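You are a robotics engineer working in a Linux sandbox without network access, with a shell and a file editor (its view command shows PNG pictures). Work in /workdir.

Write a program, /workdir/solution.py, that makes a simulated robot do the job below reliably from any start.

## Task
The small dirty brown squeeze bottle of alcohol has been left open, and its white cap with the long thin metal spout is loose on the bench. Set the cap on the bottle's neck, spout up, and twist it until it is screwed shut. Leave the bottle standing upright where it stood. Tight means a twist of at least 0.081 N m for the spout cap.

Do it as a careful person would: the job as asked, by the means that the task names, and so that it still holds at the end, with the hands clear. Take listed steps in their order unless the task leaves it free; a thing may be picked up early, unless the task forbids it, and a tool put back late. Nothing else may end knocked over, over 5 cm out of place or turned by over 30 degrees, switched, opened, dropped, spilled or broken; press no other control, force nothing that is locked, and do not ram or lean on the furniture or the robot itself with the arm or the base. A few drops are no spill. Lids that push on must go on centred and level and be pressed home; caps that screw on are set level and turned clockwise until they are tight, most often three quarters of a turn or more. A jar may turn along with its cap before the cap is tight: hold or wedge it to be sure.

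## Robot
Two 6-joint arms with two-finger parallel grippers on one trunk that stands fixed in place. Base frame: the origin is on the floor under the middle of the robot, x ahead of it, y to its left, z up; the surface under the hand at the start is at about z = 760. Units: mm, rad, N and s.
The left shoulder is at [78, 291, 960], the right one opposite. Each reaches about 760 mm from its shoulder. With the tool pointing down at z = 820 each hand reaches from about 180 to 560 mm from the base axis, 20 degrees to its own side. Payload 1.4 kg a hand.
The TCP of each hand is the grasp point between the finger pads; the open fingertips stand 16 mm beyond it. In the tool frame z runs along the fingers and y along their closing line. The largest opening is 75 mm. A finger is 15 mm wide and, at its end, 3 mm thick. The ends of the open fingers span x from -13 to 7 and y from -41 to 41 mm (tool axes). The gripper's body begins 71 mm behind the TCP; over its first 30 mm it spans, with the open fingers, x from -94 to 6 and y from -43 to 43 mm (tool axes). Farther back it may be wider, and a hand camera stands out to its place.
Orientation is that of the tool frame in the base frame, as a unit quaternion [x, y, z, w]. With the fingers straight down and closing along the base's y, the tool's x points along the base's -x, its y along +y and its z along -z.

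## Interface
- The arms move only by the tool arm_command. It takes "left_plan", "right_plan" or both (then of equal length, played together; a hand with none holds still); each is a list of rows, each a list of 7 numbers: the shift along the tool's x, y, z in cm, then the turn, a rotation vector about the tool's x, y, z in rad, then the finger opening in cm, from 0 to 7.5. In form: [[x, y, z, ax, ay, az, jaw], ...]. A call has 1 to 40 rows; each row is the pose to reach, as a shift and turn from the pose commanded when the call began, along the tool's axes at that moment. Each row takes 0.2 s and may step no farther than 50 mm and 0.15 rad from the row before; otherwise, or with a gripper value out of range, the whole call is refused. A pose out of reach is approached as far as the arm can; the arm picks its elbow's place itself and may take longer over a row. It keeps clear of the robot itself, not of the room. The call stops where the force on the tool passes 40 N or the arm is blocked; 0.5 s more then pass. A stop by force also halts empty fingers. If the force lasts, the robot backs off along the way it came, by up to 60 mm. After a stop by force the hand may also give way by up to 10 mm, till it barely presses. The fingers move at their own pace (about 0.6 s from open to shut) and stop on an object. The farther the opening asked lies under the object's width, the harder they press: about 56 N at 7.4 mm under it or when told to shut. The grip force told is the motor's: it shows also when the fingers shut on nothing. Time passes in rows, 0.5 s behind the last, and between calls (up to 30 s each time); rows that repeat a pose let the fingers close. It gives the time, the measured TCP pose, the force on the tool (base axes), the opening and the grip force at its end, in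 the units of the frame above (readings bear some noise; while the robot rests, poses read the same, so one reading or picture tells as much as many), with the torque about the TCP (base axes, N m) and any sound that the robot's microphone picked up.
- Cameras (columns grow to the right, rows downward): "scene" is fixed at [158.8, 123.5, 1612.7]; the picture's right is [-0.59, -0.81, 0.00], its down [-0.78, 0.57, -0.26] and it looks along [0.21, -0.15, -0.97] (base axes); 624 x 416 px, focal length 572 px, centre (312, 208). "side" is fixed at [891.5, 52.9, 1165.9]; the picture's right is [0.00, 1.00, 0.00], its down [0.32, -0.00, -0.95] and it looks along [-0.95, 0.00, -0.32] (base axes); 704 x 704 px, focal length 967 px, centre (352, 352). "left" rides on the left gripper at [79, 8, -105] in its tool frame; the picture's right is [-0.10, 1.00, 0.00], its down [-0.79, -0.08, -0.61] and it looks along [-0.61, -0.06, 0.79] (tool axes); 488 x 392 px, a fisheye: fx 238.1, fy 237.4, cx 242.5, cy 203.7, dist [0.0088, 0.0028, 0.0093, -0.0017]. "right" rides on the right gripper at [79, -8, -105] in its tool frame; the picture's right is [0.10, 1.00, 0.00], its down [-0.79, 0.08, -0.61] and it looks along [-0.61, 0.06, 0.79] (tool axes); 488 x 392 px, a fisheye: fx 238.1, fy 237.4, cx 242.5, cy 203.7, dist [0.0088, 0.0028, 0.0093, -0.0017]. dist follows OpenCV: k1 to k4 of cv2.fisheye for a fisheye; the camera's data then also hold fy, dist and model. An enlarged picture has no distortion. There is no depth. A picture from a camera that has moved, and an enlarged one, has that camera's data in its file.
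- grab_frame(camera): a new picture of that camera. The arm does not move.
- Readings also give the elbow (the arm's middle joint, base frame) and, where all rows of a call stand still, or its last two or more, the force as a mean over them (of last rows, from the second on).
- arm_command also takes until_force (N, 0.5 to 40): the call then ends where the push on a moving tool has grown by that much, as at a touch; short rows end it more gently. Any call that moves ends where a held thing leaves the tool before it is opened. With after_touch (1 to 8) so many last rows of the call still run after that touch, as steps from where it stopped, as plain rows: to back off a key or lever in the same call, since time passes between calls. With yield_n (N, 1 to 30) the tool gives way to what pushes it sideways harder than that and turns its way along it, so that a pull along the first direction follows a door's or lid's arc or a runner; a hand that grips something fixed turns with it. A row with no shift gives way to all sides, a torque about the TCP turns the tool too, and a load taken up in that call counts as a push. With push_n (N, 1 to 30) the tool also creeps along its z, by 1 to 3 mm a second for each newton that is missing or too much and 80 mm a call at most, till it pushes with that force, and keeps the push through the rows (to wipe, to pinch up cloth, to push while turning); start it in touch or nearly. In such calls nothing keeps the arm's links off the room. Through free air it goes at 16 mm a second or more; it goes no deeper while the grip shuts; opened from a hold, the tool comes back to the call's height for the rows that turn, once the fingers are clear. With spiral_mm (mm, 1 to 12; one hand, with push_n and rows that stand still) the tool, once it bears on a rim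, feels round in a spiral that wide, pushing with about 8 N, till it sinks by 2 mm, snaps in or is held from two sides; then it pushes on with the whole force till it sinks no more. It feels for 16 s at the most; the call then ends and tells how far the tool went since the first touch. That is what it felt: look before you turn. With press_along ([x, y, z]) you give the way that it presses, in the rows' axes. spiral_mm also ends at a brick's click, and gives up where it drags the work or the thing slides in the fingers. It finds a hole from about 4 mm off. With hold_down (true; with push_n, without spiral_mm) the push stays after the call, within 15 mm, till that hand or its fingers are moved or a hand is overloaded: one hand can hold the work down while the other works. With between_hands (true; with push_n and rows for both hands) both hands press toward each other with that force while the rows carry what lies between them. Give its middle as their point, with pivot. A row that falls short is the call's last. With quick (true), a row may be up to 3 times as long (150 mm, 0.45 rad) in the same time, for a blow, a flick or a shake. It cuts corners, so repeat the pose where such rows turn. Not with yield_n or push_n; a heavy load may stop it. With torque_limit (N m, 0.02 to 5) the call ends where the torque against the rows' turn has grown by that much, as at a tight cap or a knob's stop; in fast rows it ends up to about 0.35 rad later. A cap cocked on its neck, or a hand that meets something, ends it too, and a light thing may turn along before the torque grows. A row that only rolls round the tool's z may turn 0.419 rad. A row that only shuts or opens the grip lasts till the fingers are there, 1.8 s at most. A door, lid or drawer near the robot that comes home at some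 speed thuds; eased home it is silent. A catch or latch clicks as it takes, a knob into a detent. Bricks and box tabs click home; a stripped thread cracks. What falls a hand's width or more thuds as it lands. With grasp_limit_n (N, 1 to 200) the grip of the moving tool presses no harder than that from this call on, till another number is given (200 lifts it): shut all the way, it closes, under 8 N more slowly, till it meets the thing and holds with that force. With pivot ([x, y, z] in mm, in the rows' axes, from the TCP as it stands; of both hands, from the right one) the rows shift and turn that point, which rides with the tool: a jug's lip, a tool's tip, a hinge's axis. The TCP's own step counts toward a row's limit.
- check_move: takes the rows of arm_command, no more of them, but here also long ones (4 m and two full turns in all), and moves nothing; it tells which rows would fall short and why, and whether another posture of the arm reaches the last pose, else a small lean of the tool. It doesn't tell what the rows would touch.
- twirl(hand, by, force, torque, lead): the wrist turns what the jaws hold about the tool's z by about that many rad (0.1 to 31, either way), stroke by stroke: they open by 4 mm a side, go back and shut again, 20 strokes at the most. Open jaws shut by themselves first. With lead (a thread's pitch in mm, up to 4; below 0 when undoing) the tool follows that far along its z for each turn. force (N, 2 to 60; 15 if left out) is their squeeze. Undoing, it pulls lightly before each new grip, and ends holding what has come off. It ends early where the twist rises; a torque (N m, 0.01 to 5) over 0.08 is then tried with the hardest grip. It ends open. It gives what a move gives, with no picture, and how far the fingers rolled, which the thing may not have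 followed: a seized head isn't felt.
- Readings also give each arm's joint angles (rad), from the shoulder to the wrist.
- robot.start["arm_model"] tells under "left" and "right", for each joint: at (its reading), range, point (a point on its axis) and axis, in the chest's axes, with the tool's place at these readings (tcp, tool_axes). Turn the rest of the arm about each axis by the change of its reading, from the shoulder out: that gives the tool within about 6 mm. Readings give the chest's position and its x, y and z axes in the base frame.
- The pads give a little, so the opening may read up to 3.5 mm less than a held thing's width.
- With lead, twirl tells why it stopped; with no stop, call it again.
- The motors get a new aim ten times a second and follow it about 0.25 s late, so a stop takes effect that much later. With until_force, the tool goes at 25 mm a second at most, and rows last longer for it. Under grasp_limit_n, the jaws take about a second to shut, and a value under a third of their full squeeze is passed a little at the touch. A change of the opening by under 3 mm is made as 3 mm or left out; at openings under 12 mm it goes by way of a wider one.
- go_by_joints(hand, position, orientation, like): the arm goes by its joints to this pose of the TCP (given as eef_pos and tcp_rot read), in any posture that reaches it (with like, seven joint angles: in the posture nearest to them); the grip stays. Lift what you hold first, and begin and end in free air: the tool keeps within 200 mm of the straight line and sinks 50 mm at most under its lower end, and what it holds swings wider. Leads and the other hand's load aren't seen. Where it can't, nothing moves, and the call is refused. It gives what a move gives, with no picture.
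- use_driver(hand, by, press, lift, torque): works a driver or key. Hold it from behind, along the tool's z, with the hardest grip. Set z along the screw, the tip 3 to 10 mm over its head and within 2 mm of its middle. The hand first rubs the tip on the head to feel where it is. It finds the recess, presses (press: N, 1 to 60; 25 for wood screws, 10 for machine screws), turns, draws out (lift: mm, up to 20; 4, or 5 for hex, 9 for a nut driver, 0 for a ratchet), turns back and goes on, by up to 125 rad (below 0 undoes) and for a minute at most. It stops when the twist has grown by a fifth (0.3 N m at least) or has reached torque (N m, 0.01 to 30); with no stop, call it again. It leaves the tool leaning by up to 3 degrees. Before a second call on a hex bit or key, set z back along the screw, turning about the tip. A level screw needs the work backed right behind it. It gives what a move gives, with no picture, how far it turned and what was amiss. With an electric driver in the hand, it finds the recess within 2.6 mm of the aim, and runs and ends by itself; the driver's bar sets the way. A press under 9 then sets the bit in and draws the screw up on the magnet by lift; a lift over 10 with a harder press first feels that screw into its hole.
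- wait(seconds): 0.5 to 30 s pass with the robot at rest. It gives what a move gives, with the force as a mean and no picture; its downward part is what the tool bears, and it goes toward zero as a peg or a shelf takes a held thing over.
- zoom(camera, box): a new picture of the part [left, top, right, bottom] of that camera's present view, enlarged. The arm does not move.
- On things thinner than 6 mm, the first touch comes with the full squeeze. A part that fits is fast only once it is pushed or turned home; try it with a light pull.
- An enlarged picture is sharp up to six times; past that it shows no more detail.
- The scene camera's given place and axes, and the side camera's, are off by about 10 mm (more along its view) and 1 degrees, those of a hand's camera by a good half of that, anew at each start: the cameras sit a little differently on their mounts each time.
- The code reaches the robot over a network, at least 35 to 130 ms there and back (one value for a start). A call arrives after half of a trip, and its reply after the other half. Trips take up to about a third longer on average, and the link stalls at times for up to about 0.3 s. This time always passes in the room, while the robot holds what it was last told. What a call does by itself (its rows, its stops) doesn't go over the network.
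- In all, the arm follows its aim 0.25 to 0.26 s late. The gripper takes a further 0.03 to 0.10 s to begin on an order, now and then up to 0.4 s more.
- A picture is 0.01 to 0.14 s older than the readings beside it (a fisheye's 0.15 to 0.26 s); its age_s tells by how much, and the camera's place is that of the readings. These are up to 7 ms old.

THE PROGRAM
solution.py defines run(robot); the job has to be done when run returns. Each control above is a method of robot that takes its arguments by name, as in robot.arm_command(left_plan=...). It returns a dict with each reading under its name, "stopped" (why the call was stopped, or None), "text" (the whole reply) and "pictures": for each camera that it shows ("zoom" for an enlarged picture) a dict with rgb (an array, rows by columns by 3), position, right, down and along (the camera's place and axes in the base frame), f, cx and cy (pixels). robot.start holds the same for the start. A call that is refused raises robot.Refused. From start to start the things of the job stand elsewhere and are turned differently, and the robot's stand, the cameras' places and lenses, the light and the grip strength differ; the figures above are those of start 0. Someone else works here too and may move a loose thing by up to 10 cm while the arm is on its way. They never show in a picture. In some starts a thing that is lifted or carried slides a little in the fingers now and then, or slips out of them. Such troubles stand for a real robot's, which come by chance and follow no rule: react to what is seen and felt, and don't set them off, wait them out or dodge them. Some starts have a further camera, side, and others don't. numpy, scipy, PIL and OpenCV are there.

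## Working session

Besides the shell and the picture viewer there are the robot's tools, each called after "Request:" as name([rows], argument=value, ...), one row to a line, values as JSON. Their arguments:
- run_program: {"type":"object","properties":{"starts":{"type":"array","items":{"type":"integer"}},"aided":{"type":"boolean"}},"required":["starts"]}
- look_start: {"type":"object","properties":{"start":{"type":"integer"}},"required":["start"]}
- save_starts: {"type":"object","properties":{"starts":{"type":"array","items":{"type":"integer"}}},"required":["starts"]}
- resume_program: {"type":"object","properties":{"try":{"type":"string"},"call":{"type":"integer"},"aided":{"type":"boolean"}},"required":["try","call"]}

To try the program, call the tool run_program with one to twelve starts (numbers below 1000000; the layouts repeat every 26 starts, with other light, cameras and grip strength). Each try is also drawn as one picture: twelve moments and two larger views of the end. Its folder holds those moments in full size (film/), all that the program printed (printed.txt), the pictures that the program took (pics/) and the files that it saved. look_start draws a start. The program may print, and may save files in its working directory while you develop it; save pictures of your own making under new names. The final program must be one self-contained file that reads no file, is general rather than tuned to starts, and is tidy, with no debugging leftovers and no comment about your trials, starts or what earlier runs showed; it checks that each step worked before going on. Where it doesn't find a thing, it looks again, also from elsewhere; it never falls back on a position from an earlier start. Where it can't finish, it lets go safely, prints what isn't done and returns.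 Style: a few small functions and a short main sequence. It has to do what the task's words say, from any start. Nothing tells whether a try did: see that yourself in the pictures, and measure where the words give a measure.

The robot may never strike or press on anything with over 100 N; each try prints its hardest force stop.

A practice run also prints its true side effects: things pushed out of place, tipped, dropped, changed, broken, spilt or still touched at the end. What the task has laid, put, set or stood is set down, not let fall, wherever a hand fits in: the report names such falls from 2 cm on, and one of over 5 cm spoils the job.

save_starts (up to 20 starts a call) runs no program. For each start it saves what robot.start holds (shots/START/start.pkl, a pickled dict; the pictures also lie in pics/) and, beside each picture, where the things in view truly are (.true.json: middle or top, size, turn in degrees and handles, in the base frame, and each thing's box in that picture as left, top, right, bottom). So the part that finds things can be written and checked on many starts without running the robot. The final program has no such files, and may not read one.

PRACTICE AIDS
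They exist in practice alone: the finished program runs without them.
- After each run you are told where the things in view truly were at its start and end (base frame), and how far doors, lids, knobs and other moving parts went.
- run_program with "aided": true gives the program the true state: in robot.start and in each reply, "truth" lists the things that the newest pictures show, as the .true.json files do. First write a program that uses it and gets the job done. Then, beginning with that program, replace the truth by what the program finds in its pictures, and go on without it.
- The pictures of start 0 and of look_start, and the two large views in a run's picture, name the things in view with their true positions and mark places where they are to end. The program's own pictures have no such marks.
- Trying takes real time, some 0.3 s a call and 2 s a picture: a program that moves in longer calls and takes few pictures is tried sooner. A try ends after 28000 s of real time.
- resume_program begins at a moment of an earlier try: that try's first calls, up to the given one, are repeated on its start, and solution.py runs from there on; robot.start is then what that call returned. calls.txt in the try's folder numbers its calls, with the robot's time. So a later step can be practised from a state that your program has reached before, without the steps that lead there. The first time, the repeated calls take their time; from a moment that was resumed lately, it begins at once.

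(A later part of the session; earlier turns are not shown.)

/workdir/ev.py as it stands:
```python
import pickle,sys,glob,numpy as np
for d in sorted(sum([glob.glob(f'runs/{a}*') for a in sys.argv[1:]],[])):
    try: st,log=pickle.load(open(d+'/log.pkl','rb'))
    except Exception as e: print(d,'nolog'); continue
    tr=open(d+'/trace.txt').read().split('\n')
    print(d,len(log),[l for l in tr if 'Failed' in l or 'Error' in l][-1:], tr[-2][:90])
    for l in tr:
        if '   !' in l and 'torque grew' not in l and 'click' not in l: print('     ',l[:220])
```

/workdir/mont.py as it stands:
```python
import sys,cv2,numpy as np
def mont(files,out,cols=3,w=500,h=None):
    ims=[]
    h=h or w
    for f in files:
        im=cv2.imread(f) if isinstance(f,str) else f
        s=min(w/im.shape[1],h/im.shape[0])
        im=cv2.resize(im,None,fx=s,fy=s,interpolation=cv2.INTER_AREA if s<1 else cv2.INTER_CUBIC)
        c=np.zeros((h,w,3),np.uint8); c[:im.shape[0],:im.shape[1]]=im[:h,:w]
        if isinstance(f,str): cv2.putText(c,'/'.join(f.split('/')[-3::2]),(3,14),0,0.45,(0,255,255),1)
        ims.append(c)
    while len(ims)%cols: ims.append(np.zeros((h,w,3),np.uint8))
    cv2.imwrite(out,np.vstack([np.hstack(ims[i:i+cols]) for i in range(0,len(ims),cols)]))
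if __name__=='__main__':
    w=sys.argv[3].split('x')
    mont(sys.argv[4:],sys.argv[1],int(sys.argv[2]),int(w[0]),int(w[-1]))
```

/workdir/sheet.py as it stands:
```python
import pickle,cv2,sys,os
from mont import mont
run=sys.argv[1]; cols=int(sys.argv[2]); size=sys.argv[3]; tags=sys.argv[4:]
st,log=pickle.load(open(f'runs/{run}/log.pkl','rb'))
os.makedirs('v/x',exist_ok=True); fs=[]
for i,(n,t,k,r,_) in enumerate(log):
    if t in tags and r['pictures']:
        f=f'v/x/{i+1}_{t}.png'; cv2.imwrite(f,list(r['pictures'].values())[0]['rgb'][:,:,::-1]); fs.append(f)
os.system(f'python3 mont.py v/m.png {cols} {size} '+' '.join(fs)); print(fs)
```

Request:
run_program(starts=[5,6,8,9,10,11,12,13,14,15,16,18], aided=true)

```text
start 5: the program ran to its end; ended at 11 s after 11 calls; force stops 0; side effects: none; picture: runs/020_start5/film.png
truly, at the start (base frame, mm): alcohol squeeze bottle middle [399.0, -44.0, 802.0], turned -83.0 degrees; bottle side middle [401.0, -58.0, 797.0], slid to -0.0 (shut 0.0, open 5.0); spout cap middle [360.0, 60.0, 782.0], turned 90.0 degrees; star screwdriver middle [547.0, 124.0, 822.0], turned 90.0 degrees; flat screwdriver middle [547.0, 148.0, 822.0], turned 90.0 degrees; three-wing screwdriver middle [547.0, 172.0, 822.0], turned 90.0 degrees; screwdriver rack middle [545.0, 135.0, 794.0], turned 90.0 degrees; bottle cap middle [610.0, 265.0, 872.0], turned 30.0 degrees; customer phone middle [585.0, -145.0, 764.0], turned 92.0 degrees; bit case lid middle [582.0, -265.0, 780.0], turned to -0.0 degrees (shut 0.0, open 110.0); customer phone middle [582.0, -58.0, 764.0], turned 88.0 degrees; replacement battery middle [585.0, 30.0, 762.0], turned 93.0 degrees; bit case middle [580.0, -265.0, 769.0], turned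 90.0 degrees; alcohol refill bottle middle [610.0, 265.0, 817.0], turned 30.0 degrees; solder reel middle [560.0, -370.0, 774.0], turned 110.0 degrees; parts tray middle [640.0, 155.0, 767.0], turned 90.0 degrees
truly, at the end (base frame, mm): alcohol squeeze bottle middle [399.0, -44.0, 802.0], turned -83.0 degrees; star screwdriver middle [547.0, 124.0, 822.0], turned 90.0 degrees; bottle side middle [401.0, -58.0, 797.0], slid to -0.0 (shut 0.0, open 5.0); spout cap middle [360.0, 60.0, 782.0], turned 90.0 degrees; flat screwdriver middle [547.0, 148.0, 822.0], turned 90.0 degrees; three-wing screwdriver middle [547.0, 172.0, 822.0], turned 90.0 degrees; screwdriver rack middle [545.0, 135.0, 794.0], turned 90.0 degrees; replacement battery middle [585.0, 30.0, 762.0], turned 93.0 degrees; customer phone middle [582.0, -58.0, 764.0], turned 88.0 degrees; opening pick middle [666.0, 63.0, 761.0], turned -160.0 degrees; parts tray middle [640.0, 155.0, 767.0], turned 90.0 degrees; customer phone middle [585.0, -145.0, 764.0], turned 92.0 degrees; bottle cap middle [610.0, 265.0, 872.0], turned 30.0 degrees; alcohol refill bottle middle [610.0, 265.0, 817.0], turned 30.0 degrees; steel dish middle [695.0, -45.0, 771.0], turned 90.0 degrees; nylon spudger middle [708.0, 91.0, 762.0], turned 93.0 degrees
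truly, parts that move: bottle side slides from 0 (shut) to 5 (open) mm: -0 at the start, -0 to -0 on the way, -0 at the end; bit case lid turns from 0 (shut) to 110 (open) degrees: -0 at the start, -0 to -0 on the way, -0 at the end
EXC Failed('the left camera does not show its fingertips')

start 6: the program ran to its end; ended at 232 s after 185 calls; force stops 0; side effects: none; picture: runs/020_start6/film.png
truly, at the start (base frame, mm): alcohol squeeze bottle middle [405.0, -62.0, 802.0], turned 151.0 degrees; spout cap middle [360.0, 60.0, 782.0], turned 90.0 degrees; bottle side middle [393.0, -55.0, 797.0], slid to -0.0 (shut 0.0, open 5.0); star screwdriver middle [547.0, 124.0, 822.0], turned 90.0 degrees; flat screwdriver middle [547.0, 148.0, 822.0], turned 90.0 degrees; three-wing screwdriver middle [547.0, 172.0, 822.0], turned 90.0 degrees; screwdriver rack middle [545.0, 135.0, 794.0], turned 90.0 degrees; bit case lid middle [582.0, -265.0, 780.0], turned to -0.0 degrees (shut 0.0, open 110.0); customer phone middle [585.0, -145.0, 764.0], turned 92.0 degrees; bit case middle [580.0, -265.0, 769.0], turned 90.0 degrees; customer phone middle [582.0, -58.0, 764.0], turned 88.0 degrees; replacement battery middle [585.0, 30.0, 762.0], turned 93.0 degrees; bottle cap middle [610.0, 265.0, 872.0], turned 30.0 degrees; solder reel middle [560.0, -370.0, 774.0], turned 110.0 degrees; jar lid middle [675.0, -240.0, 832.0], turned 100.0 degrees; alcohol refill bottle middle [610.0, 265.0, 817.0], turned 30.0 degrees
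truly, at the end (base frame, mm): alcohol squeeze bottle middle [406.0, -63.0, 802.0], turned 157.0 degrees; spout cap middle [406.0, -63.0, 867.0], turned 180.0 degrees; bottle side middle [393.0, -57.0, 797.0], slid to -0.0 (shut 0.0, open 5.0); bit case lid middle [582.0, -265.0, 780.0], turned to -0.0 degrees (shut 0.0, open 110.0); bit case middle [580.0, -265.0, 769.0], turned 90.0 degrees; solder reel middle [560.0, -370.0, 774.0], turned 110.0 degrees; customer phone middle [585.0, -145.0, 764.0], turned 92.0 degrees; three-wing screwdriver middle [547.0, 172.0, 822.0], turned 90.0 degrees; flat screwdriver middle [547.0, 148.0, 822.0], turned 90.0 degrees; bottle cap middle [610.0, 265.0, 872.0], turned 30.0 degrees; jar lid middle [675.0, -240.0, 832.0], turned 100.0 degrees; star screwdriver middle [547.0, 124.0, 822.0], turned 90.0 degrees; soldering iron middle [555.0, 433.0, 798.0], turned 90.0 degrees; customer phone middle [582.0, -58.0, 764.0], turned 88.0 degrees; screwdriver rack middle [545.0, 135.0, 794.0], turned 90.0 degrees; waste solvent jar middle [675.0, -240.0, 797.0], turned 100.0 degrees
truly, parts that move: bottle side slides from 0 (shut) to 5 (open) mm: -0 at the start, -0 to 0.8 on the way, -0 at the end; bit case lid turns from 0 (shut) to 110 (open) degrees: -0 at the start, -0 to -0 on the way, -0 at the end

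start 8: the program ran to its end; ended at 282 s after 219 calls; force stops 0; side effects: alcohol bottle tipped; alcohol bottle was pushed out of place; picture: runs/020_start8/film.png
truly, at the start (base frame, mm): alcohol squeeze bottle middle [413.0, -67.0, 802.0], turned -50.0 degrees; bottle side middle [422.0, -78.0, 797.0], slid to -0.0 (shut 0.0, open 5.0); spout cap middle [360.0, -40.0, 782.0], turned 90.0 degrees; three-wing screwdriver middle [547.0, 72.0, 822.0], turned 90.0 degrees; flat screwdriver middle [547.0, 48.0, 822.0], turned 90.0 degrees; star screwdriver middle [547.0, 24.0, 822.0], turned 90.0 degrees; screwdriver rack middle [545.0, 35.0, 794.0], turned 90.0 degrees; bottle cap middle [610.0, 165.0, 872.0], turned 30.0 degrees; customer phone middle [582.0, -158.0, 764.0], turned 88.0 degrees; customer phone middle [585.0, -245.0, 764.0], turned 92.0 degrees; replacement battery middle [585.0, -70.0, 762.0], turned 93.0 degrees; alcohol refill bottle middle [610.0, 165.0, 817.0], turned 30.0 degrees; bit case lid middle [582.0, -365.0, 780.0], turned to -0.0 degrees (shut 0.0, open 110.0); bottle cap middle [640.0, 245.0, 892.0], turned 30.0 degrees; bit case middle [580.0, -365.0, 769.0], turned 90.0 degrees; soldering iron middle [555.0, 333.0, 798.0], turned 90.0 degrees
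truly, at the end (base frame, mm): alcohol squeeze bottle middle [408.0, -52.0, 777.0], turned 20.0 degrees; bottle side middle [417.0, -54.0, 789.0], slid to -0.0 (shut 0.0, open 5.0); spout cap middle [386.0, 9.0, 777.0], turned -160.0 degrees; customer phone middle [585.0, -245.0, 764.0], turned 92.0 degrees; customer phone middle [582.0, -158.0, 764.0], turned 88.0 degrees; star screwdriver middle [547.0, 24.0, 822.0], turned 90.0 degrees; bit case lid middle [582.0, -365.0, 780.0], turned to -0.0 degrees (shut 0.0, open 110.0); bit case middle [580.0, -365.0, 769.0], turned 90.0 degrees; replacement battery middle [585.0, -70.0, 762.0], turned 93.0 degrees; flat screwdriver middle [547.0, 48.0, 822.0], turned 90.0 degrees; soldering iron middle [555.0, 333.0, 798.0], turned 90.0 degrees; screwdriver rack middle [545.0, 35.0, 794.0], turned 90.0 degrees; three-wing screwdriver middle [547.0, 73.0, 822.0], turned 90.0 degrees; iron rest middle [555.0, 360.0, 781.0], turned 90.0 degrees; waste solvent jar middle [675.0, -340.0, 797.0], turned 100.0 degrees; bottle cap middle [640.0, 245.0, 892.0], turned 30.0 degrees
truly, parts that move: bottle side slides from 0 (shut) to 5 (open) mm: -0 at the start, -0 to 0.3 on the way, -0 at the end; bit case lid turns from 0 (shut) to 110 (open) degrees: -0 at the start, -0 to -0 on the way, -0 at the end

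start 9: the program ran to its end; ended at 100 s after 98 calls; force stops 0; side effects: alcohol bottle is still touched; alcohol bottle/cap is still touched; picture: runs/020_start9/film.png
truly, at the start (base frame, mm): alcohol squeeze bottle middle [445.0, -101.0, 802.0], turned 179.0 degrees; bottle side middle [431.0, -101.0, 797.0], slid to -0.0 (shut 0.0, open 5.0); spout cap middle [360.0, -40.0, 782.0], turned 90.0 degrees; three-wing screwdriver middle [547.0, 72.0, 822.0], turned 90.0 degrees; flat screwdriver middle [547.0, 48.0, 822.0], turned 90.0 degrees; star screwdriver middle [547.0, 24.0, 822.0], turned 90.0 degrees; screwdriver rack middle [545.0, 35.0, 794.0], turned 90.0 degrees; bottle cap middle [610.0, 165.0, 872.0], turned 30.0 degrees; customer phone middle [582.0, -158.0, 764.0], turned 88.0 degrees; customer phone middle [585.0, -245.0, 764.0], turned 92.0 degrees; replacement battery middle [585.0, -70.0, 762.0], turned 93.0 degrees; alcohol refill bottle middle [610.0, 165.0, 817.0], turned 30.0 degrees; bit case lid middle [582.0, -365.0, 780.0], turned to -0.0 degrees (shut 0.0, open 110.0); bottle cap middle [640.0, 245.0, 892.0], turned 30.0 degrees; bit case middle [580.0, -365.0, 769.0], turned 90.0 degrees; parts tray middle [640.0, 55.0, 767.0], turned 90.0 degrees
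truly, at the end (base frame, mm): alcohol squeeze bottle middle [430.0, -13.0, 803.0], turned -175.0 degrees; spout cap middle [402.0, 144.0, 809.0], turned 114.0 degrees; bottle side middle [416.0, -14.0, 797.0], slid to -0.0 (shut 0.0, open 5.0); star screwdriver middle [547.0, 24.0, 822.0], turned 90.0 degrees; flat screwdriver middle [547.0, 48.0, 822.0], turned 90.0 degrees; screwdriver rack middle [545.0, 35.0, 794.0], turned 90.0 degrees; three-wing screwdriver middle [547.0, 72.0, 822.0], turned 90.0 degrees; alcohol refill bottle middle [610.0, 165.0, 817.0], turned 30.0 degrees; replacement battery middle [585.0, -70.0, 762.0], turned 93.0 degrees; bottle cap middle [610.0, 165.0, 872.0], turned 30.0 degrees; parts tray middle [640.0, 55.0, 767.0], turned 90.0 degrees; customer phone middle [582.0, -158.0, 764.0], turned 88.0 degrees; distilled water bottle middle [640.0, 245.0, 827.0], turned 30.0 degrees; soldering iron middle [555.0, 333.0, 798.0], turned 90.0 degrees; iron rest middle [555.0, 360.0, 781.0], turned 90.0 degrees; bottle cap middle [640.0, 245.0, 892.0], turned 30.0 degrees
truly, parts that move: bottle side slides from 0 (shut) to 5 (open) mm: -0 at the start, -0 to 3 on the way, -0 at the end; bit case lid turns from 0 (shut) to 110 (open) degrees: -0 at the start, -0 to -0 on the way, -0 at the end
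EXC TypeError("unsupported operand type(s) for -: 'NoneType' and 'float'")

start 10: the program ran to its end; ended at 278 s after 206 calls; force stops 0; side effects: none; picture: runs/020_start10/film.png
truly, at the start (base frame, mm): alcohol squeeze bottle middle [459.0, -126.0, 802.0], turned -14.0 degrees; spout cap middle [360.0, 10.0, 782.0], turned 90.0 degrees; bottle side middle [473.0, -129.0, 797.0], slid to -0.0 (shut 0.0, open 5.0); star screwdriver middle [547.0, 74.0, 822.0], turned 90.0 degrees; flat screwdriver middle [547.0, 98.0, 822.0], turned 90.0 degrees; three-wing screwdriver middle [547.0, 122.0, 822.0], turned 90.0 degrees; screwdriver rack middle [545.0, 85.0, 794.0], turned 90.0 degrees; customer phone middle [585.0, -195.0, 764.0], turned 92.0 degrees; customer phone middle [582.0, -108.0, 764.0], turned 88.0 degrees; bit case lid middle [582.0, -315.0, 780.0], turned to -0.0 degrees (shut 0.0, open 110.0); bit case middle [580.0, -315.0, 769.0], turned 90.0 degrees; replacement battery middle [585.0, -20.0, 762.0], turned 93.0 degrees; bottle cap middle [610.0, 215.0, 872.0], turned 30.0 degrees; solder reel middle [560.0, -420.0, 774.0], turned 110.0 degrees; jar lid middle [675.0, -290.0, 832.0], turned 100.0 degrees; alcohol refill bottle middle [610.0, 215.0, 817.0], turned 30.0 degrees
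truly, at the end (base frame, mm): alcohol squeeze bottle middle [458.0, -125.0, 802.0], turned -12.0 degrees; spout cap middle [458.0, -125.0, 867.0], turned 167.0 degrees; bottle side middle [472.0, -128.0, 797.0], slid to -0.0 (shut 0.0, open 5.0); soldering iron middle [555.0, 383.0, 798.0], turned 90.0 degrees; iron rest middle [555.0, 410.0, 781.0], turned 90.0 degrees; bottle cap middle [610.0, 215.0, 872.0], turned 30.0 degrees; three-wing screwdriver middle [547.0, 122.0, 822.0], turned 90.0 degrees; bottle cap middle [640.0, 295.0, 892.0], turned 30.0 degrees; flat screwdriver middle [547.0, 98.0, 822.0], turned 90.0 degrees; solder reel middle [560.0, -420.0, 774.0], turned 110.0 degrees; bit case lid middle [582.0, -315.0, 780.0], turned to -0.0 degrees (shut 0.0, open 110.0); bit case middle [580.0, -315.0, 769.0], turned 90.0 degrees; star screwdriver middle [547.0, 74.0, 822.0], turned 90.0 degrees; alcohol refill bottle middle [610.0, 215.0, 817.0], turned 30.0 degrees; distilled water bottle middle [640.0, 295.0, 827.0], turned 30.0 degrees; screwdriver rack middle [545.0, 85.0, 794.0], turned 90.0 degrees
truly, parts that move: bottle side slides from 0 (shut) to 5 (open) mm: -0 at the start, -0 to 3.5 on the way, -0 at the end; bit case lid turns from 0 (shut) to 110 (open) degrees: -0 at the start, -0 to -0 on the way, -0 at the end

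start 11: the program ran to its end; ended at 247 s after 188 calls; force stops 0; side effects: none; picture: runs/020_start11/film.png
truly, at the start (base frame, mm): alcohol squeeze bottle middle [441.0, -57.0, 802.0], turned 177.0 degrees; bottle side middle [427.0, -56.0, 797.0], slid to -0.0 (shut 0.0, open 5.0); spout cap middle [410.0, 60.0, 782.0], turned 90.0 degrees; star screwdriver middle [597.0, 124.0, 822.0], turned 90.0 degrees; flat screwdriver middle [597.0, 148.0, 822.0], turned 90.0 degrees; three-wing screwdriver middle [597.0, 172.0, 822.0], turned 90.0 degrees; screwdriver rack middle [595.0, 135.0, 794.0], turned 90.0 degrees; bottle cap middle [660.0, 265.0, 872.0], turned 30.0 degrees; customer phone middle [635.0, -145.0, 764.0], turned 92.0 degrees; customer phone middle [632.0, -58.0, 764.0], turned 88.0 degrees; bit case lid middle [631.0, -265.0, 780.0], turned to -0.0 degrees (shut 0.0, open 110.0); replacement battery middle [635.0, 30.0, 762.0], turned 93.0 degrees; bit case middle [630.0, -265.0, 769.0], turned 90.0 degrees; alcohol refill bottle middle [660.0, 265.0, 817.0], turned 30.0 degrees; solder reel middle [610.0, -370.0, 774.0], turned 110.0 degrees
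truly, at the end (base frame, mm): alcohol squeeze bottle middle [442.0, -57.0, 802.0], turned 178.0 degrees; spout cap middle [442.0, -57.0, 867.0], turned 174.0 degrees; bottle side middle [427.0, -57.0, 797.0], slid to -0.0 (shut 0.0, open 5.0); three-wing screwdriver middle [597.0, 172.0, 822.0], turned 90.0 degrees; flat screwdriver middle [597.0, 148.0, 822.0], turned 90.0 degrees; soldering iron middle [605.0, 433.0, 798.0], turned 90.0 degrees; solder reel middle [610.0, -370.0, 774.0], turned 110.0 degrees; bottle cap middle [660.0, 265.0, 872.0], turned 30.0 degrees; star screwdriver middle [597.0, 124.0, 822.0], turned 90.0 degrees; iron rest middle [605.0, 460.0, 781.0], turned 90.0 degrees; bit case lid middle [631.0, -265.0, 780.0], turned to -0.0 degrees (shut 0.0, open 110.0); bottle cap middle [690.0, 345.0, 892.0], turned 30.0 degrees; bit case middle [630.0, -265.0, 769.0], turned 90.0 degrees; screwdriver rack middle [595.0, 135.0, 794.0], turned 90.0 degrees; alcohol refill bottle middle [660.0, 265.0, 817.0], turned 30.0 degrees
truly, parts that move: bottle side slides from 0 (shut) to 5 (open) mm: -0 at the start, -0 to 3.2 on the way, -0 at the end; bit case lid turns from 0 (shut) to 110 (open) degrees: -0 at the start, -0 to -0 on the way, -0 at the end

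start 12: the program ran to its end; ended at 271 s after 208 calls; force stops 0; side effects: none; picture: runs/020_start12/film.png
truly, at the start (base frame, mm): alcohol squeeze bottle middle [418.0, 23.0, 802.0], turned -131.0 degrees; bottle side middle [409.0, 12.0, 797.0], slid to -0.0 (shut 0.0, open 5.0); spout cap middle [360.0, 60.0, 782.0], turned 90.0 degrees; three-wing screwdriver middle [547.0, 172.0, 822.0], turned 90.0 degrees; flat screwdriver middle [547.0, 148.0, 822.0], turned 90.0 degrees; star screwdriver middle [547.0, 124.0, 822.0], turned 90.0 degrees; screwdriver rack middle [545.0, 135.0, 794.0], turned 90.0 degrees; bottle cap middle [610.0, 265.0, 872.0], turned 30.0 degrees; customer phone middle [582.0, -58.0, 764.0], turned 88.0 degrees; alcohol refill bottle middle [610.0, 265.0, 817.0], turned 30.0 degrees; customer phone middle [585.0, -145.0, 764.0], turned 92.0 degrees; replacement battery middle [585.0, 30.0, 762.0], turned 93.0 degrees; bottle cap middle [640.0, 345.0, 892.0], turned 30.0 degrees; parts tray middle [640.0, 155.0, 767.0], turned 90.0 degrees; bit case lid middle [582.0, -265.0, 780.0], turned to -0.0 degrees (shut 0.0, open 110.0); bit case middle [580.0, -265.0, 769.0], turned 90.0 degrees
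truly, at the end (base frame, mm): alcohol squeeze bottle middle [422.0, 23.0, 802.0], turned -133.0 degrees; three-wing screwdriver middle [547.0, 172.0, 822.0], turned 90.0 degrees; soldering iron middle [555.0, 433.0, 798.0], turned 90.0 degrees; bottle cap middle [610.0, 265.0, 872.0], turned 30.0 degrees; flat screwdriver middle [547.0, 148.0, 822.0], turned 90.0 degrees; spout cap middle [422.0, 23.0, 867.0], turned 176.0 degrees; solder reel middle [560.0, -370.0, 774.0], turned 110.0 degrees; iron rest middle [555.0, 460.0, 781.0], turned 90.0 degrees; bottle cap middle [640.0, 345.0, 892.0], turned 30.0 degrees; star screwdriver middle [547.0, 124.0, 822.0], turned 90.0 degrees; bit case lid middle [582.0, -265.0, 780.0], turned to -0.0 degrees (shut 0.0, open 110.0); alcohol refill bottle middle [610.0, 265.0, 817.0], turned 30.0 degrees; bit case middle [580.0, -265.0, 769.0], turned 90.0 degrees; screwdriver rack middle [545.0, 135.0, 794.0], turned 90.0 degrees; bottle side middle [412.0, 13.0, 797.0], slid to -0.0 (shut 0.0, open 5.0); distilled water bottle middle [640.0, 345.0, 827.0], turned 30.0 degrees
truly, parts that move: bottle side slides from 0 (shut) to 5 (open) mm: -0 at the start, -0 to 1.6 on the way, -0 at the end; bit case lid turns from 0 (shut) to 110 (open) degrees: -0 at the start, -0 to -0 on the way, -0 at the end

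start 13: the program ran to its end; ended at 19 s after 16 calls; force stops 0; side effects: none; picture: runs/020_start13/film.png
truly, at the start (base frame, mm): alcohol squeeze bottle middle [482.0, -54.0, 802.0], turned -73.0 degrees; spout cap middle [460.0, 10.0, 782.0], turned 90.0 degrees; bottle side middle [486.0, -68.0, 797.0], slid to -0.0 (shut 0.0, open 5.0); flat screwdriver middle [647.0, 98.0, 822.0], turned 90.0 degrees; star screwdriver middle [647.0, 74.0, 822.0], turned 90.0 degrees; three-wing screwdriver middle [647.0, 122.0, 822.0], turned 90.0 degrees; screwdriver rack middle [645.0, 85.0, 794.0], turned 90.0 degrees
truly, at the end (base frame, mm): alcohol squeeze bottle middle [482.0, -54.0, 802.0], turned -73.0 degrees; bottle side middle [486.0, -68.0, 797.0], slid to -0.0 (shut 0.0, open 5.0); spout cap middle [460.0, 10.0, 782.0], turned 90.0 degrees; star screwdriver middle [647.0, 74.0, 822.0], turned 90.0 degrees; customer phone middle [682.0, -108.0, 764.0], turned 88.0 degrees; flat screwdriver middle [647.0, 98.0, 822.0], turned 90.0 degrees; customer phone middle [685.0, -195.0, 764.0], turned 92.0 degrees; replacement battery middle [685.0, -20.0, 762.0], turned 93.0 degrees; screwdriver rack middle [645.0, 85.0, 794.0], turned 90.0 degrees; three-wing screwdriver middle [647.0, 122.0, 822.0], turned 90.0 degrees; bit case lid middle [681.0, -315.0, 780.0], turned to -0.0 degrees (shut 0.0, open 110.0); bit case middle [680.0, -315.0, 769.0], turned 90.0 degrees; opening pick middle [771.0, -21.0, 761.0], turned 130.0 degrees; opening pick middle [766.0, 13.0, 761.0], turned -160.0 degrees; steel dish middle [795.0, -95.0, 771.0], turned 90.0 degrees; jar lid middle [775.0, -290.0, 832.0], turned 100.0 degrees
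truly, parts that move: bottle side slides from 0 (shut) to 5 (open) mm: -0 at the start, -0 to -0 on the way, -0 at the end; bit case lid turns from 0 (shut) to 110 (open) degrees: -0 at the start, -0 to -0 on the way, -0 at the end
EXC Failed('the right camera does not show its fingertips')

start 14: the program ran to its end; ended at 100 s after 101 calls; force stops 0; side effects: alcohol bottle is still touched; bottle wall is still touched; picture: runs/020_start14/film.png
truly, at the start (base frame, mm): alcohol squeeze bottle middle [433.0, -57.0, 802.0], turned 177.0 degrees; spout cap middle [360.0, -40.0, 782.0], turned 90.0 degrees; bottle side middle [419.0, -56.0, 797.0], slid to -0.0 (shut 0.0, open 5.0); three-wing screwdriver middle [547.0, 72.0, 822.0], turned 90.0 degrees; flat screwdriver middle [547.0, 48.0, 822.0], turned 90.0 degrees; star screwdriver middle [547.0, 24.0, 822.0], turned 90.0 degrees; screwdriver rack middle [545.0, 35.0, 794.0], turned 90.0 degrees; bottle cap middle [610.0, 165.0, 872.0], turned 30.0 degrees; alcohol refill bottle middle [610.0, 165.0, 817.0], turned 30.0 degrees; replacement battery middle [585.0, -70.0, 762.0], turned 93.0 degrees; customer phone middle [582.0, -158.0, 764.0], turned 88.0 degrees; parts tray middle [640.0, 55.0, 767.0], turned 90.0 degrees; customer phone middle [585.0, -245.0, 764.0], turned 92.0 degrees
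truly, at the end (base frame, mm): alcohol squeeze bottle middle [427.0, 15.0, 803.0], turned -175.0 degrees; spout cap middle [415.0, -18.0, 766.0], turned 103.0 degrees; screwdriver rack middle [545.0, 35.0, 794.0], turned 90.0 degrees; star screwdriver middle [547.0, 24.0, 822.0], turned 90.0 degrees; flat screwdriver middle [547.0, 48.0, 822.0], turned 90.0 degrees; three-wing screwdriver middle [547.0, 72.0, 822.0], turned 90.0 degrees; replacement battery middle [585.0, -70.0, 762.0], turned 93.0 degrees; parts tray middle [640.0, 55.0, 767.0], turned 90.0 degrees; customer phone middle [582.0, -158.0, 764.0], turned 88.0 degrees; alcohol refill bottle middle [610.0, 165.0, 817.0], turned 30.0 degrees; bottle cap middle [610.0, 165.0, 872.0], turned 30.0 degrees; opening pick middle [666.0, -37.0, 761.0], turned -160.0 degrees; opening pick middle [671.0, -71.0, 761.0], turned 130.0 degrees; nylon spudger middle [708.0, -9.0, 762.0], turned 93.0 degrees; customer phone middle [585.0, -245.0, 764.0], turned 92.0 degrees; cross screwdriver middle [730.0, -24.0, 766.0], turned 2.0 degrees
truly, parts that move: bottle side slides from 0 (shut) to 5 (open) mm: -0 at the start, -0 to 3.1 on the way, 3.1 at the end; soldering dial turns from 0 (shut) to 180 (open) degrees: 0 at the start, 0 to 0 on the way, 0 at the end; bit case lid turns from 0 (shut) to 110 (open) degrees: -0 at the start, -0 to -0 on the way, -0 at the end
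EXC TypeError("'NoneType' object is not subscriptable")

start 15: the program ran to its end; ended at 247 s after 185 calls; force stops 0; side effects: none; picture: runs/020_start15/film.png
truly, at the start (base frame, mm): alcohol squeeze bottle middle [464.0, -200.0, 802.0], turned 177.0 degrees; spout cap middle [360.0, -40.0, 782.0], turned 90.0 degrees; bottle side middle [450.0, -199.0, 797.0], slid to -0.0 (shut 0.0, open 5.0); star screwdriver middle [547.0, 24.0, 822.0], turned 90.0 degrees; flat screwdriver middle [547.0, 48.0, 822.0], turned 90.0 degrees; three-wing screwdriver middle [547.0, 72.0, 822.0], turned 90.0 degrees; screwdriver rack middle [545.0, 35.0, 794.0], turned 90.0 degrees; customer phone middle [585.0, -245.0, 764.0], turned 92.0 degrees; bit case lid middle [582.0, -365.0, 780.0], turned to -0.0 degrees (shut 0.0, open 110.0); customer phone middle [582.0, -158.0, 764.0], turned 88.0 degrees; bit case middle [580.0, -365.0, 769.0], turned 90.0 degrees; bottle cap middle [610.0, 165.0, 872.0], turned 30.0 degrees; replacement battery middle [585.0, -70.0, 762.0], turned 93.0 degrees; solder reel middle [560.0, -470.0, 774.0], turned 110.0 degrees; jar lid middle [675.0, -340.0, 832.0], turned 100.0 degrees; alcohol refill bottle middle [610.0, 165.0, 817.0], turned 30.0 degrees
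truly, at the end (base frame, mm): alcohol squeeze bottle middle [466.0, -200.0, 802.0], turned 178.0 degrees; spout cap middle [466.0, -200.0, 867.0], turned 163.0 degrees; soldering iron middle [555.0, 333.0, 798.0], turned 90.0 degrees; iron rest middle [555.0, 360.0, 781.0], turned 90.0 degrees; bit case lid middle [582.0, -365.0, 780.0], turned to -0.0 degrees (shut 0.0, open 110.0); bit case middle [580.0, -365.0, 769.0], turned 90.0 degrees; solder reel middle [560.0, -470.0, 774.0], turned 110.0 degrees; bottle cap middle [640.0, 245.0, 892.0], turned 30.0 degrees; customer phone middle [585.0, -245.0, 764.0], turned 92.0 degrees; bottle cap middle [610.0, 165.0, 872.0], turned 30.0 degrees; three-wing screwdriver middle [547.0, 72.0, 822.0], turned 90.0 degrees; soldering iron cord middle [554.0, 542.0, 764.0]
truly, parts that move: bottle side slides from 0 (shut) to 5 (open) mm: -0 at the start, -0 to 3 on the way, 3 at the end; bit case lid turns from 0 (shut) to 110 (open) degrees: -0 at the start, -0 to -0 on the way, -0 at the end

start 16: the program ran to its end; ended at 173 s after 150 calls; force stops 0; side effects: alcohol bottle is still touched; bottle wall is still touched; alcohol bottle/cap is still touched; picture: runs/020_start16/film.png
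truly, at the start (base frame, mm): alcohol squeeze bottle middle [445.0, -69.0, 802.0], turned 167.0 degrees; spout cap middle [360.0, -40.0, 782.0], turned 90.0 degrees; bottle side middle [431.0, -66.0, 797.0], slid to -0.0 (shut 0.0, open 5.0); flat screwdriver middle [547.0, 48.0, 822.0], turned 90.0 degrees; star screwdriver middle [547.0, 24.0, 822.0], turned 90.0 degrees; three-wing screwdriver middle [547.0, 72.0, 822.0], turned 90.0 degrees; customer phone middle [585.0, -245.0, 764.0], turned 92.0 degrees; customer phone middle [582.0, -158.0, 764.0], turned 88.0 degrees; screwdriver rack middle [545.0, 35.0, 794.0], turned 90.0 degrees; bit case lid middle [581.0, -365.0, 780.0], turned to -0.0 degrees (shut 0.0, open 110.0); bit case middle [580.0, -365.0, 769.0], turned 90.0 degrees; replacement battery middle [585.0, -70.0, 762.0], turned 93.0 degrees; bottle cap middle [610.0, 165.0, 872.0], turned 30.0 degrees; jar lid middle [675.0, -340.0, 832.0], turned 100.0 degrees; solder reel middle [560.0, -470.0, 774.0], turned 110.0 degrees; alcohol refill bottle middle [610.0, 165.0, 817.0], turned 30.0 degrees
truly, at the end (base frame, mm): alcohol squeeze bottle middle [424.0, 7.0, 803.0], turned 179.0 degrees; spout cap middle [423.0, 4.0, 869.0], turned -10.0 degrees; star screwdriver middle [547.0, 24.0, 822.0], turned 90.0 degrees; screwdriver rack middle [545.0, 35.0, 794.0], turned 90.0 degrees; flat screwdriver middle [547.0, 48.0, 822.0], turned 90.0 degrees; three-wing screwdriver middle [547.0, 72.0, 822.0], turned 90.0 degrees; replacement battery middle [585.0, -70.0, 762.0], turned 93.0 degrees; parts tray middle [640.0, 55.0, 767.0], turned 90.0 degrees; customer phone middle [582.0, -158.0, 764.0], turned 88.0 degrees; bottle cap middle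 [610.0, 165.0, 872.0], turned 30.0 degrees; alcohol refill bottle middle [610.0, 165.0, 817.0], turned 30.0 degrees; opening pick middle [666.0, -37.0, 761.0], turned -160.0 degrees; opening pick middle [671.0, -71.0, 761.0], turned 130.0 degrees; nylon spudger middle [708.0, -9.0, 762.0], turned 93.0 degrees; customer phone middle [585.0, -245.0, 764.0], turned 92.0 degrees; steel dish middle [695.0, -145.0, 771.0], turned 90.0 degrees
truly, parts that move: bottle side slides from 0 (shut) to 5 (open) mm: -0 at the start, -0 to 2.5 on the way, 2.5 at the end; bit case lid turns from 0 (shut) to 110 (open) degrees: -0 at the start, -0 to -0 on the way, -0 at the end
EXC TypeError("'NoneType' object is not subscriptable")

start 18: the program ran to its end; ended at 267 s after 204 calls; force stops 0; side effects: none; picture: runs/020_start18/film.png
truly, at the start (base frame, mm): alcohol squeeze bottle middle [497.0, -229.0, 802.0], turned -47.0 degrees; spout cap middle [410.0, -40.0, 782.0], turned 90.0 degrees; bottle side middle [507.0, -239.0, 797.0], slid to -0.0 (shut 0.0, open 5.0); star screwdriver middle [597.0, 24.0, 822.0], turned 90.0 degrees; flat screwdriver middle [597.0, 48.0, 822.0], turned 90.0 degrees; three-wing screwdriver middle [597.0, 72.0, 822.0], turned 90.0 degrees; screwdriver rack middle [595.0, 35.0, 794.0], turned 90.0 degrees; customer phone middle [635.0, -245.0, 764.0], turned 92.0 degrees; bit case lid middle [632.0, -365.0, 780.0], turned to -0.0 degrees (shut 0.0, open 110.0); bit case middle [630.0, -365.0, 769.0], turned 90.0 degrees; customer phone middle [632.0, -158.0, 764.0], turned 88.0 degrees; bottle cap middle [660.0, 165.0, 872.0], turned 30.0 degrees; solder reel middle [610.0, -470.0, 774.0], turned 110.0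 degrees; replacement battery middle [635.0, -70.0, 762.0], turned 93.0 degrees
truly, at the end (base frame, mm): alcohol squeeze bottle middle [497.0, -225.0, 802.0], turned -39.0 degrees; spout cap middle [497.0, -225.0, 867.0], turned 159.0 degrees; bottle side middle [508.0, -234.0, 797.0], slid to -0.0 (shut 0.0, open 5.0); soldering iron middle [605.0, 333.0, 798.0], turned 90.0 degrees; iron rest middle [605.0, 360.0, 781.0], turned 90.0 degrees; bottle cap middle [690.0, 245.0, 892.0], turned 30.0 degrees; bit case lid middle [632.0, -365.0, 780.0], turned to -0.0 degrees (shut 0.0, open 110.0)
truly, parts that move: bottle side slides from 0 (shut) to 5 (open) mm: -0 at the start, -0 to 1.5 on the way, -0 at the end; bit case lid turns from 0 (shut) to 110 (open) degrees: -0 at the start, -0 to -0 on the way, -0 at the end
```

```bash
cd /workdir; python3 ev.py 020; for s in 9 14 16; do echo == $s; grep -v "^ *File\|^    \|^Trace" runs/020_start$s/trace.txt | cut -c1-160 | sed -n '22,48p'; done
```

```text
runs/020_start10 206 [] [206] end | cap 458,-125,844 y167 t0 bot 458,-125,760 y-12 t0 s-0.0 real 355
runs/020_start11 188 [] [188] end | cap 442,-57,844 y174 t0 bot 442,-57,760 y178 t0 s-0.0 real 321
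runs/020_start12 208 [] [208] end | cap 422,23,844 y176 t0 bot 422,23,760 y-133 t0 s-0.0 real 340
runs/020_start13 16 ['<run_path>.Failed: the right camera does not show its fingertips'] [16] end | cap 460,10,760 y90 t0 bot 482,-54,760 y-73 t0 s-0.0 real 19
runs/020_start14 101 ["TypeError: 'NoneType' object is not subscriptable"] [101] end | cap 415,-18,749 y103 t100 bot 427,15,760 y-175 t4 real 139
      [98]    ! ['left hand out of reach, approached as far as the arm can: row 6 (row 6: joint 4 at its end (1 is at '] | cap 423,9,845 y74 t1 bot 427,15,760 y-175 t4
      [99]    ! ['heard: thud'] | cap 415,-19,749 y103 t100 bot 427,15,760 y-175 t4
runs/020_start15 185 [] [185] end | cap 466,-200,844 y163 t0 bot 466,-200,760 y178 t0 real 321
runs/020_start16 150 ["TypeError: 'NoneType' object is not subscriptable"] [150] end | cap 423,4,846 y-10 t3 bot 424,7,760 y179 t3 s2.5 real 242
      [89]    ! ['left hand out of reach, approached as far as the arm can: row 5 (row 5: joint 4 at its end (1 is at '] | cap 421,7,847 y78 t1 bot 422,8,760 y176 t1 s2.1
      [97]    ! ['left hand out of reach, approached as far as the arm can: row 12 (row 12: joint 4 at its end (1 is a'] | cap 420,9,847 y58 t1 bot 421,9,760 y176 t1 s2.1
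      [107]    ! ['left hand out of reach, approached as far as the arm can: row 11 (row 11: joint 4 at its end (1 is a'] | cap 422,7,847 y42 t1 bot 422,8,760 y177 t1 s2.2
      [115]    ! ['left hand out of reach, approached as far as the arm can: row 5 (row 5: joint 6 at its end (1 is at '] | cap 422,7,847 y42 t1 bot 422,8,760 y177 t1 s2.2
      [121]    ! ['left hand out of reach, approached as far as the arm can: row 12 (row 12: joint 4 at its end (1 is a'] | cap 421,8,846 y22 t1 bot 421,8,760 y177 t0 s2.2
      [133]    ! ['left hand out of reach, approached as far as the arm can: row 11 (row 11: joint 4 at its end (1 is a'] | cap 422,6,846 y8 t2 bot 422,7,760 y178 t2 s2.2
      [147]    ! ['left hand out of reach, approached as far as the arm can: row 11 (row 11: joint 4 at its end (1 is a'] | cap 428,3,846 y-11 t3 bot 430,6,760 y178 t3 s2.5
runs/020_start18 204 [] [204] end | cap 497,-225,844 y159 t0 bot 497,-225,760 y-39 t0 s-0.0 real 361
runs/020_start5 11 ['<run_path>.Failed: the left camera does not show its fingertips'] [11] end | cap 360,60,760 y90 t0 bot 399,-44,760 y-83 t0 s-0.0 real 12
runs/020_start6 185 [] [185] end | cap 406,-63,844 y180 t0 bot 406,-63,760 y157 t0 s-0.0 real 302
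      [185]    ! ['right hand out of reach, approached as far as the arm can: row 9 (row 9: joint 4 at its end (1 is at'] | cap 406,-63,844 y180 t0 bot 406,-63,760 y157 t0 s-0.0
runs/020_start8 219 [] [219] end | cap 386,9,767 y-160 t90 bot 408,-52,753 y20 t90 s-0.0 real 358
      [193]    ! ['left hand out of reach, approached as far as the arm can: row 2 (row 2: joint 4 at its end (1 is at '] | cap 430,21,844 y-170 t0 bot 430,21,760 y-41 t0 s-0.0
      [219]    ! ['right hand out of reach, approached as far as the arm can: row 9 (row 9: joint 4 at its end (1 is at'] | cap 386,9,767 y-160 t90 bot 408,-52,753 y20 t90 s-0.0
runs/020_start9 98 ["TypeError: unsupported operand type(s) for -: 'NoneType' and 'float'"] [98] end | cap 402,144,786 y114 t2 bot 430,-13,759 y-175 t3 s-0.0 real 129
      [56]    ! ['stopped in row 9 (right hand): the held thing left the tool; the commanded pose is now the measured '] | cap 402,144,786 y115 t2 bot 440,-39,760 y180 t0 s-0.0
== 9
[54] grip r 31.6 13.9 | cap 402,144,786 y115 t2 bot 443,-101,760 y179 t0 s3.0
[56]    ! ['stopped in row 9 (right hand): the held thing left the tool; the commanded pose is now the measured '] | cap 402,144,786 y115 t2 bot 440,-39,760 y18
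[57] look r True dp [ -6.3 -14.4  -1.6] dq [-0.1 -1.6  0.8]
[66] settle r False n=9 e=[ -2.8  -2.  -11.1]
[96] lower r n=30 e=[-0.3  0.3 24.1] F=[-2.4  4.5 31.4] | cap 402,144,786 y114 t2 bot 430,-13,759 y-175 t3 s-0.0
[97] look r True dp [-4.5 -9.8 11.9] dq [ 1.6 -2.7  1.2]
[98] fit bottle [415.6  10.  805.4] d=[ 3.3 -6.5  6.5] s=0.15 | cap 402,144,786 y114 t2 bot 430,-13,759 y-175 t3 s-0.0
[98] Traceback (most recent call last):
TypeError: unsupported operand type(s) for -: 'NoneType' and 'float'

[98] end | cap 402,144,786 y114 t2 bot 430,-13,759 y-175 t3 s-0.0 real 129
== 14
[48]    ! ['heard: click'] | cap 415,141,787 y115 t2 bot 432,-57,760 y176 t0 s3.0
[48] grip r 31.6 12.1 | cap 415,141,787 y115 t2 bot 432,-57,760 y176 t0 s3.0
[50]    ! ['heard: click'] | cap 415,141,787 y115 t2 bot 436,8,781 y-176 t2 s3.1
[51] look r True dp [-16.9  -4.8  -7.9] dq [-1.7 -1.9  1.6]
[53] settle r True n=2 e=[-1.9 -0.2 -1.6]
[75] lower r n=22 e=[0.1 1.6 1.3] F=[-3.2 -0.4  7.3] | cap 415,141,787 y115 t2 bot 426,15,760 y-175 t4 s3.1
[76] look r True dp [-17.4  -2.3  -5.8] dq [-1.2 -1.7  1.7]
[77] fit bottle [409.6   8.1 760.8] d=[ 0.3 -6.5 -1.6] s=0.39 | cap 415,141,787 y115 t2 bot 426,15,760 y-175 t4 s3.1
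[80] look l True dp [-17.4  -2.3  -7.5] dq [ 2.4 -1.8 -0.8]
[81] fit cap [412.4  14.3 878.9] d=[-0.8  0.5 -0.4] s=0.45 | cap 429,16,883 y99 t1 bot 426,15,760 y-175 t4
[84] settle l True n=3 e=[0.5 0.5 0.8]
[85] look l True dp [-17.8  -2.7  -7.5] dq [ 2.6 -1.9 -0.8]
[97] lower l n=12 e=[-0.1 -1.6 -6.8] F=[ 1.8 -0.9  3.7] | cap 426,9,845 y98 t1 bot 427,15,760 y-175 t4
[98]    ! ['left hand out of reach, approached as far as the arm can: row 6 (row 6: joint 4 at its end (1 is at '] | cap 423,9,845 y74 t1 bot 427,15,760 y-175 t
[98] twist -30 tip [-5.7 -2.6 96.2] Fz 0.8 Tz 0.08 | cap 423,9,845 y74 t1 bot 427,15,760 y-175 t4
[99]    ! ['heard: thud'] | cap 415,-19,749 y103 t100 bot 427,15,760 y-175 t4
[101] fit cap [408.5   4.9 845.8] d=[ 3.8 -1.2  4.8] s=0.31 | cap 415,-18,749 y103 t100 bot 427,15,760 y-175 t4
[101] Traceback (most recent call last):
TypeError: 'NoneType' object is not subscriptable

[101] end | cap 415,-18,749 y103 t100 bot 427,15,760 y-175 t4 real 139
== 16
[48] grip r 32.8 9.4 | cap 422,137,798 y114 t1 bot 444,-69,760 y166 t0 s2.1
[51] look r True dp [-4.9 -4.7 -0.5] dq [-0.5  4.4  0.8]
[54] settle r True n=3 e=[-0.4 -0.   0.6]
[67] lower r n=13 e=[2.1 3.1 0.1] F=[2.  0.3 3.2] | cap 422,137,798 y113 t1 bot 422,9,760 y176 t1 s2.1
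[68] look r True dp [-5.3 -3.5 -0.2] dq [-0.3  4.4  0.9]
[69] fit bottle [410.   12.4 762. ] d=[-1.7 -2.1 -0.8] s=0.46 | cap 422,137,798 y113 t1 bot 422,9,760 y176 t2 s2.1
[72] look l True dp [-13.    4.8   3.6] dq [-1.9 -2.3  3. ]
[73] fit cap [404.   22.  864.5] d=[ 0.7 -0.7 -1.1] s=0.49 | cap 416,15,864 y96 t1 bot 422,9,760 y176 t2 s2.1
[75] settle l True n=2 e=[-0.1 -0.   1.2]
[76] look l True dp [-13.    4.5   3.8] dq [-1.9 -2.2  2.8]
[88] lower l n=12 e=[-0.6  0.4 -1.1] F=[ 8.  -2.6  5.5] | cap 421,7,848 y97 t1 bot 422,8,760 y176 t2 s2.1
[89]    ! ['left hand out of reach, approached as far as the arm can: row 5 (row 5: joint 4 at its end (1 is at '] | cap 421,7,847 y78 t1 bot 422,8,760 y176 t1 
[89] twist -30 tip [ -2.5   1.4 103. ] Fz 7.7 Tz -0.02 | cap 421,7,847 y78 t1 bot 422,8,760 y176 t1 s2.1
[92] fit cap [413.8  15.3 851.2] d=[6.3 1.8 1.8] s=0.71 | cap 419,9,847 y78 t1 bot 420,9,760 y176 t1 s2.1
[95] settle l True n=3 e=[-0.6 -0.  -0.3]
[96] grip l 18.2 25.8 | cap 421,7,847 y79 t1 bot 421,9,760 y177 t1 s2.1
[97]    ! ['left hand out of reach, approached as far as the arm can: row 12 (row 12: joint 4 at its end (1 is a'] | cap 420,9,847 y58 t1 bot 421,9,760 y176 t1 
[97] twist -30 tip [-1.5  0.6 -0.1] Fz 1.6 Tz 0.06 | cap 420,9,847 y58 t1 bot 421,9,760 y176 t1 s2.1
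[100] fit cap [416.2  12.7 852.3] d=[ 2.4 -2.6  1.1] s=0.75 | cap 419,9,847 y59 t1 bot 420,9,760 y176 t1 s2.1
[105] settle l True n=5 e=[ 0.9 -1.1  0.5]
[106] grip l 18.0 24.1 | cap 422,6,847 y60 t2 bot 422,8,760 y177 t2 s2.1
[107]    ! ['left hand out of reach, approached as far as the arm can: row 11 (row 11: joint 4 at its end (1 is a'] | cap 422,7,847 y42 t1 bot 422,8,760 y177 t1
[107] twist -30 tip [-3.5  0.2 -1.1] Fz 3.5 Tz 0.04 | cap 422,7,847 y42 t1 bot 422,8,760 y177 t1 s2.2
[110] fit cap [420.2  10.7 855.2] d=[ 4.  -2.   2.8] s=0.76 | cap 419,9,847 y43 t1 bot 420,9,760 y177 t1 s2.1
[112] settle l True n=2 e=[ 0.8 -1.1 -0.3]
[113] grip l 6.0 24.1 | cap 423,6,847 y42 t1 bot 422,8,760 y177 t1 s2.1
[115]    ! ['left hand out of reach, approached as far as the arm can: row 5 (row 5: joint 6 at its end (1 is at '] | cap 422,7,847 y42 t1 bot 422,8,760 y177 t1
```

```bash
cd /workdir && cut -c1-150 runs/020_start8/trace.txt | tail -14; grep mount runs/020*/trace.txt runs/019*/trace.txt | cut -d: -f2 | paste - - ; python3 sheet.py 020_start5 4 300 zleft >/dev/null; cp v/m.png v/a.png;  python3 sheet.py 020_start13 4 300 zright >/dev/null; python3 -c "
import cv2,numpy as np
a,b=cv2.imread('v/a.png'),cv2.imread('v/m.png'); cv2.imwrite('v/m.png',np.vstack([a,b]))"
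```

```text
[183] grip l 18.4 24.9 | cap 429,20,845 y-162 t1 bot 430,21,760 y-40 t1 s-0.0
[184]    ! ['stopped in row 8 (left hand): the torque grew by the amount asked; the commanded pose is now the mea'] | cap 429,21,845 y-162 t1 bot 430,
[184] twist -30 tip [-0.4  1.  -1.3] Fz 0.8 Tz 0.02 | cap 429,21,845 y-162 t1 bot 430,21,760 y-40 t1 s-0.0
[187] fit cap [410.   12.8 841. ] d=[ 0.1 -0.6 -0.2] s=0.74 | cap 429,21,845 y-162 t1 bot 430,21,760 y-40 t1 s-0.0
[189] settle l True n=2 e=[-0.4  0.7 -1.1]
[190] grip l 18.5 24.5 | cap 430,20,845 y-162 t1 bot 430,21,760 y-40 t1 s-0.0
[191]    ! ['stopped in row 13 (left hand): the torque grew by the amount asked; the commanded pose is now the me'] | cap 430,21,844 y-170 t0 bot 430,
[191] twist -30 tip [-1.6  0.5 -0.8] Fz 1.5 Tz 0.08 | cap 430,21,844 y-170 t0 bot 430,21,760 y-41 t0 s-0.0
[193]    ! ['left hand out of reach, approached as far as the arm can: row 2 (row 2: joint 4 at its end (1 is at '] | cap 430,21,844 y-170 t0 bot 430,
[197] look r True dp [-26.3  -5.7   2.9] dq [ 2.6 -4.7  1.8]
[199] settle r True n=2 e=[ 0.1  0.5 -3.4]
[216] lower r n=17 e=[ 1.3  2.9 -1.3] F=[1.  0.  4.6] | cap 404,-34,834 y-171 t34 bot 414,-68,756 y-38 t34 s0.2
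[219]    ! ['right hand out of reach, approached as far as the arm can: row 9 (row 9: joint 4 at its end (1 is at'] | cap 386,9,767 y-160 t90 bot 408,
[219] end | cap 386,9,767 y-160 t90 bot 408,-52,753 y20 t90 s-0.0 real 358
[9] mount left n=6 [  81.2    5.5 -100.5]	[16] mount right n=6 [  87.3   -4.5 -103. ]
[169]    ! ['stopped in row 11 (left hand)	[176]    ! ['stopped in row 7 (left hand)
[7] mount left n=4 [ 74.8   3.2 -98.2]	[12] mount right n=4 [  80.5   -3.1 -115.9]
[152]    ! ['stopped in row 14 (left hand)	[159]    ! ['stopped in row 7 (left hand)
[9] mount left n=6 [ 74.7   1.4 -95.5]	[14] mount right n=4 [  81.2   -7.9 -102.7]
[173]    ! ['stopped in row 3 (left hand)	[180]    ! ['stopped in row 6 (left hand)
[7] mount left n=4 [  80.3    5.6 -100.7]	[7] mount left n=4 [  72.     8.8 -100.8]
[12] mount right n=4 [ 73.7  -1.6 -90.1]	[7] mount left n=4 [  72.3    2.4 -105.2]
[12] mount right n=4 [  81.4   -7.5 -100.9]	[149]    ! ['stopped in row 11 (left hand)
[156]    ! ['stopped in row 11 (left hand)	[7] mount left n=4 [ 69.7   4.7 -95.7]
[12] mount right n=4 [  86.1   -7.5 -106.3]	[7] mount left n=4 [  76.6    9.3 -101.1]
[12] mount right n=4 [  78.4   -7.9 -100.1]	[171]    ! ['stopped in row 4 (left hand)
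[179]    ! ['stopped in row 5 (left hand)	[9] mount left n=6 [ 72.7   8.  -96.7]
[14] mount right n=4 [  76.5   -6.2 -100.8]	[149]    ! ['stopped in row 11 (left hand)
[156]    ! ['stopped in row 8 (left hand)	[7] mount left n=4 [  75.    -0.4 -102.1]
[12] mount right n=4 [  80.1   -6.8 -105.6]	[184]    ! ['stopped in row 8 (left hand)
[191]    ! ['stopped in row 13 (left hand)	[7] mount left n=4 [  73.5    5.2 -100.5]
[12] mount right n=4 [  85.    -8.7 -112.4]	[7] mount left n=4 [  86.2   11.7 -109.4]
[12] mount right n=4 [  88.9   -4.6 -114.5]	[154]    ! ['stopped in row 14 (left hand)
[163]    ! ['stopped in row 3 (left hand)	[7] mount left n=4 [  79.3   -1.4 -103.2]
[12] mount right n=4 [  91.3   -5.8 -110.7]	[192]    ! ['stopped in row 14 (left hand)
[228]    ! ['stopped in row 14 (left hand)	[7] mount left n=4 [  82.6    4.5 -107. ]
[12] mount right n=4 [ 73.4  -9.4 -97.3]	[161]    ! ['stopped in row 11 (left hand)
[168]    ! ['stopped in row 7 (left hand)	
```

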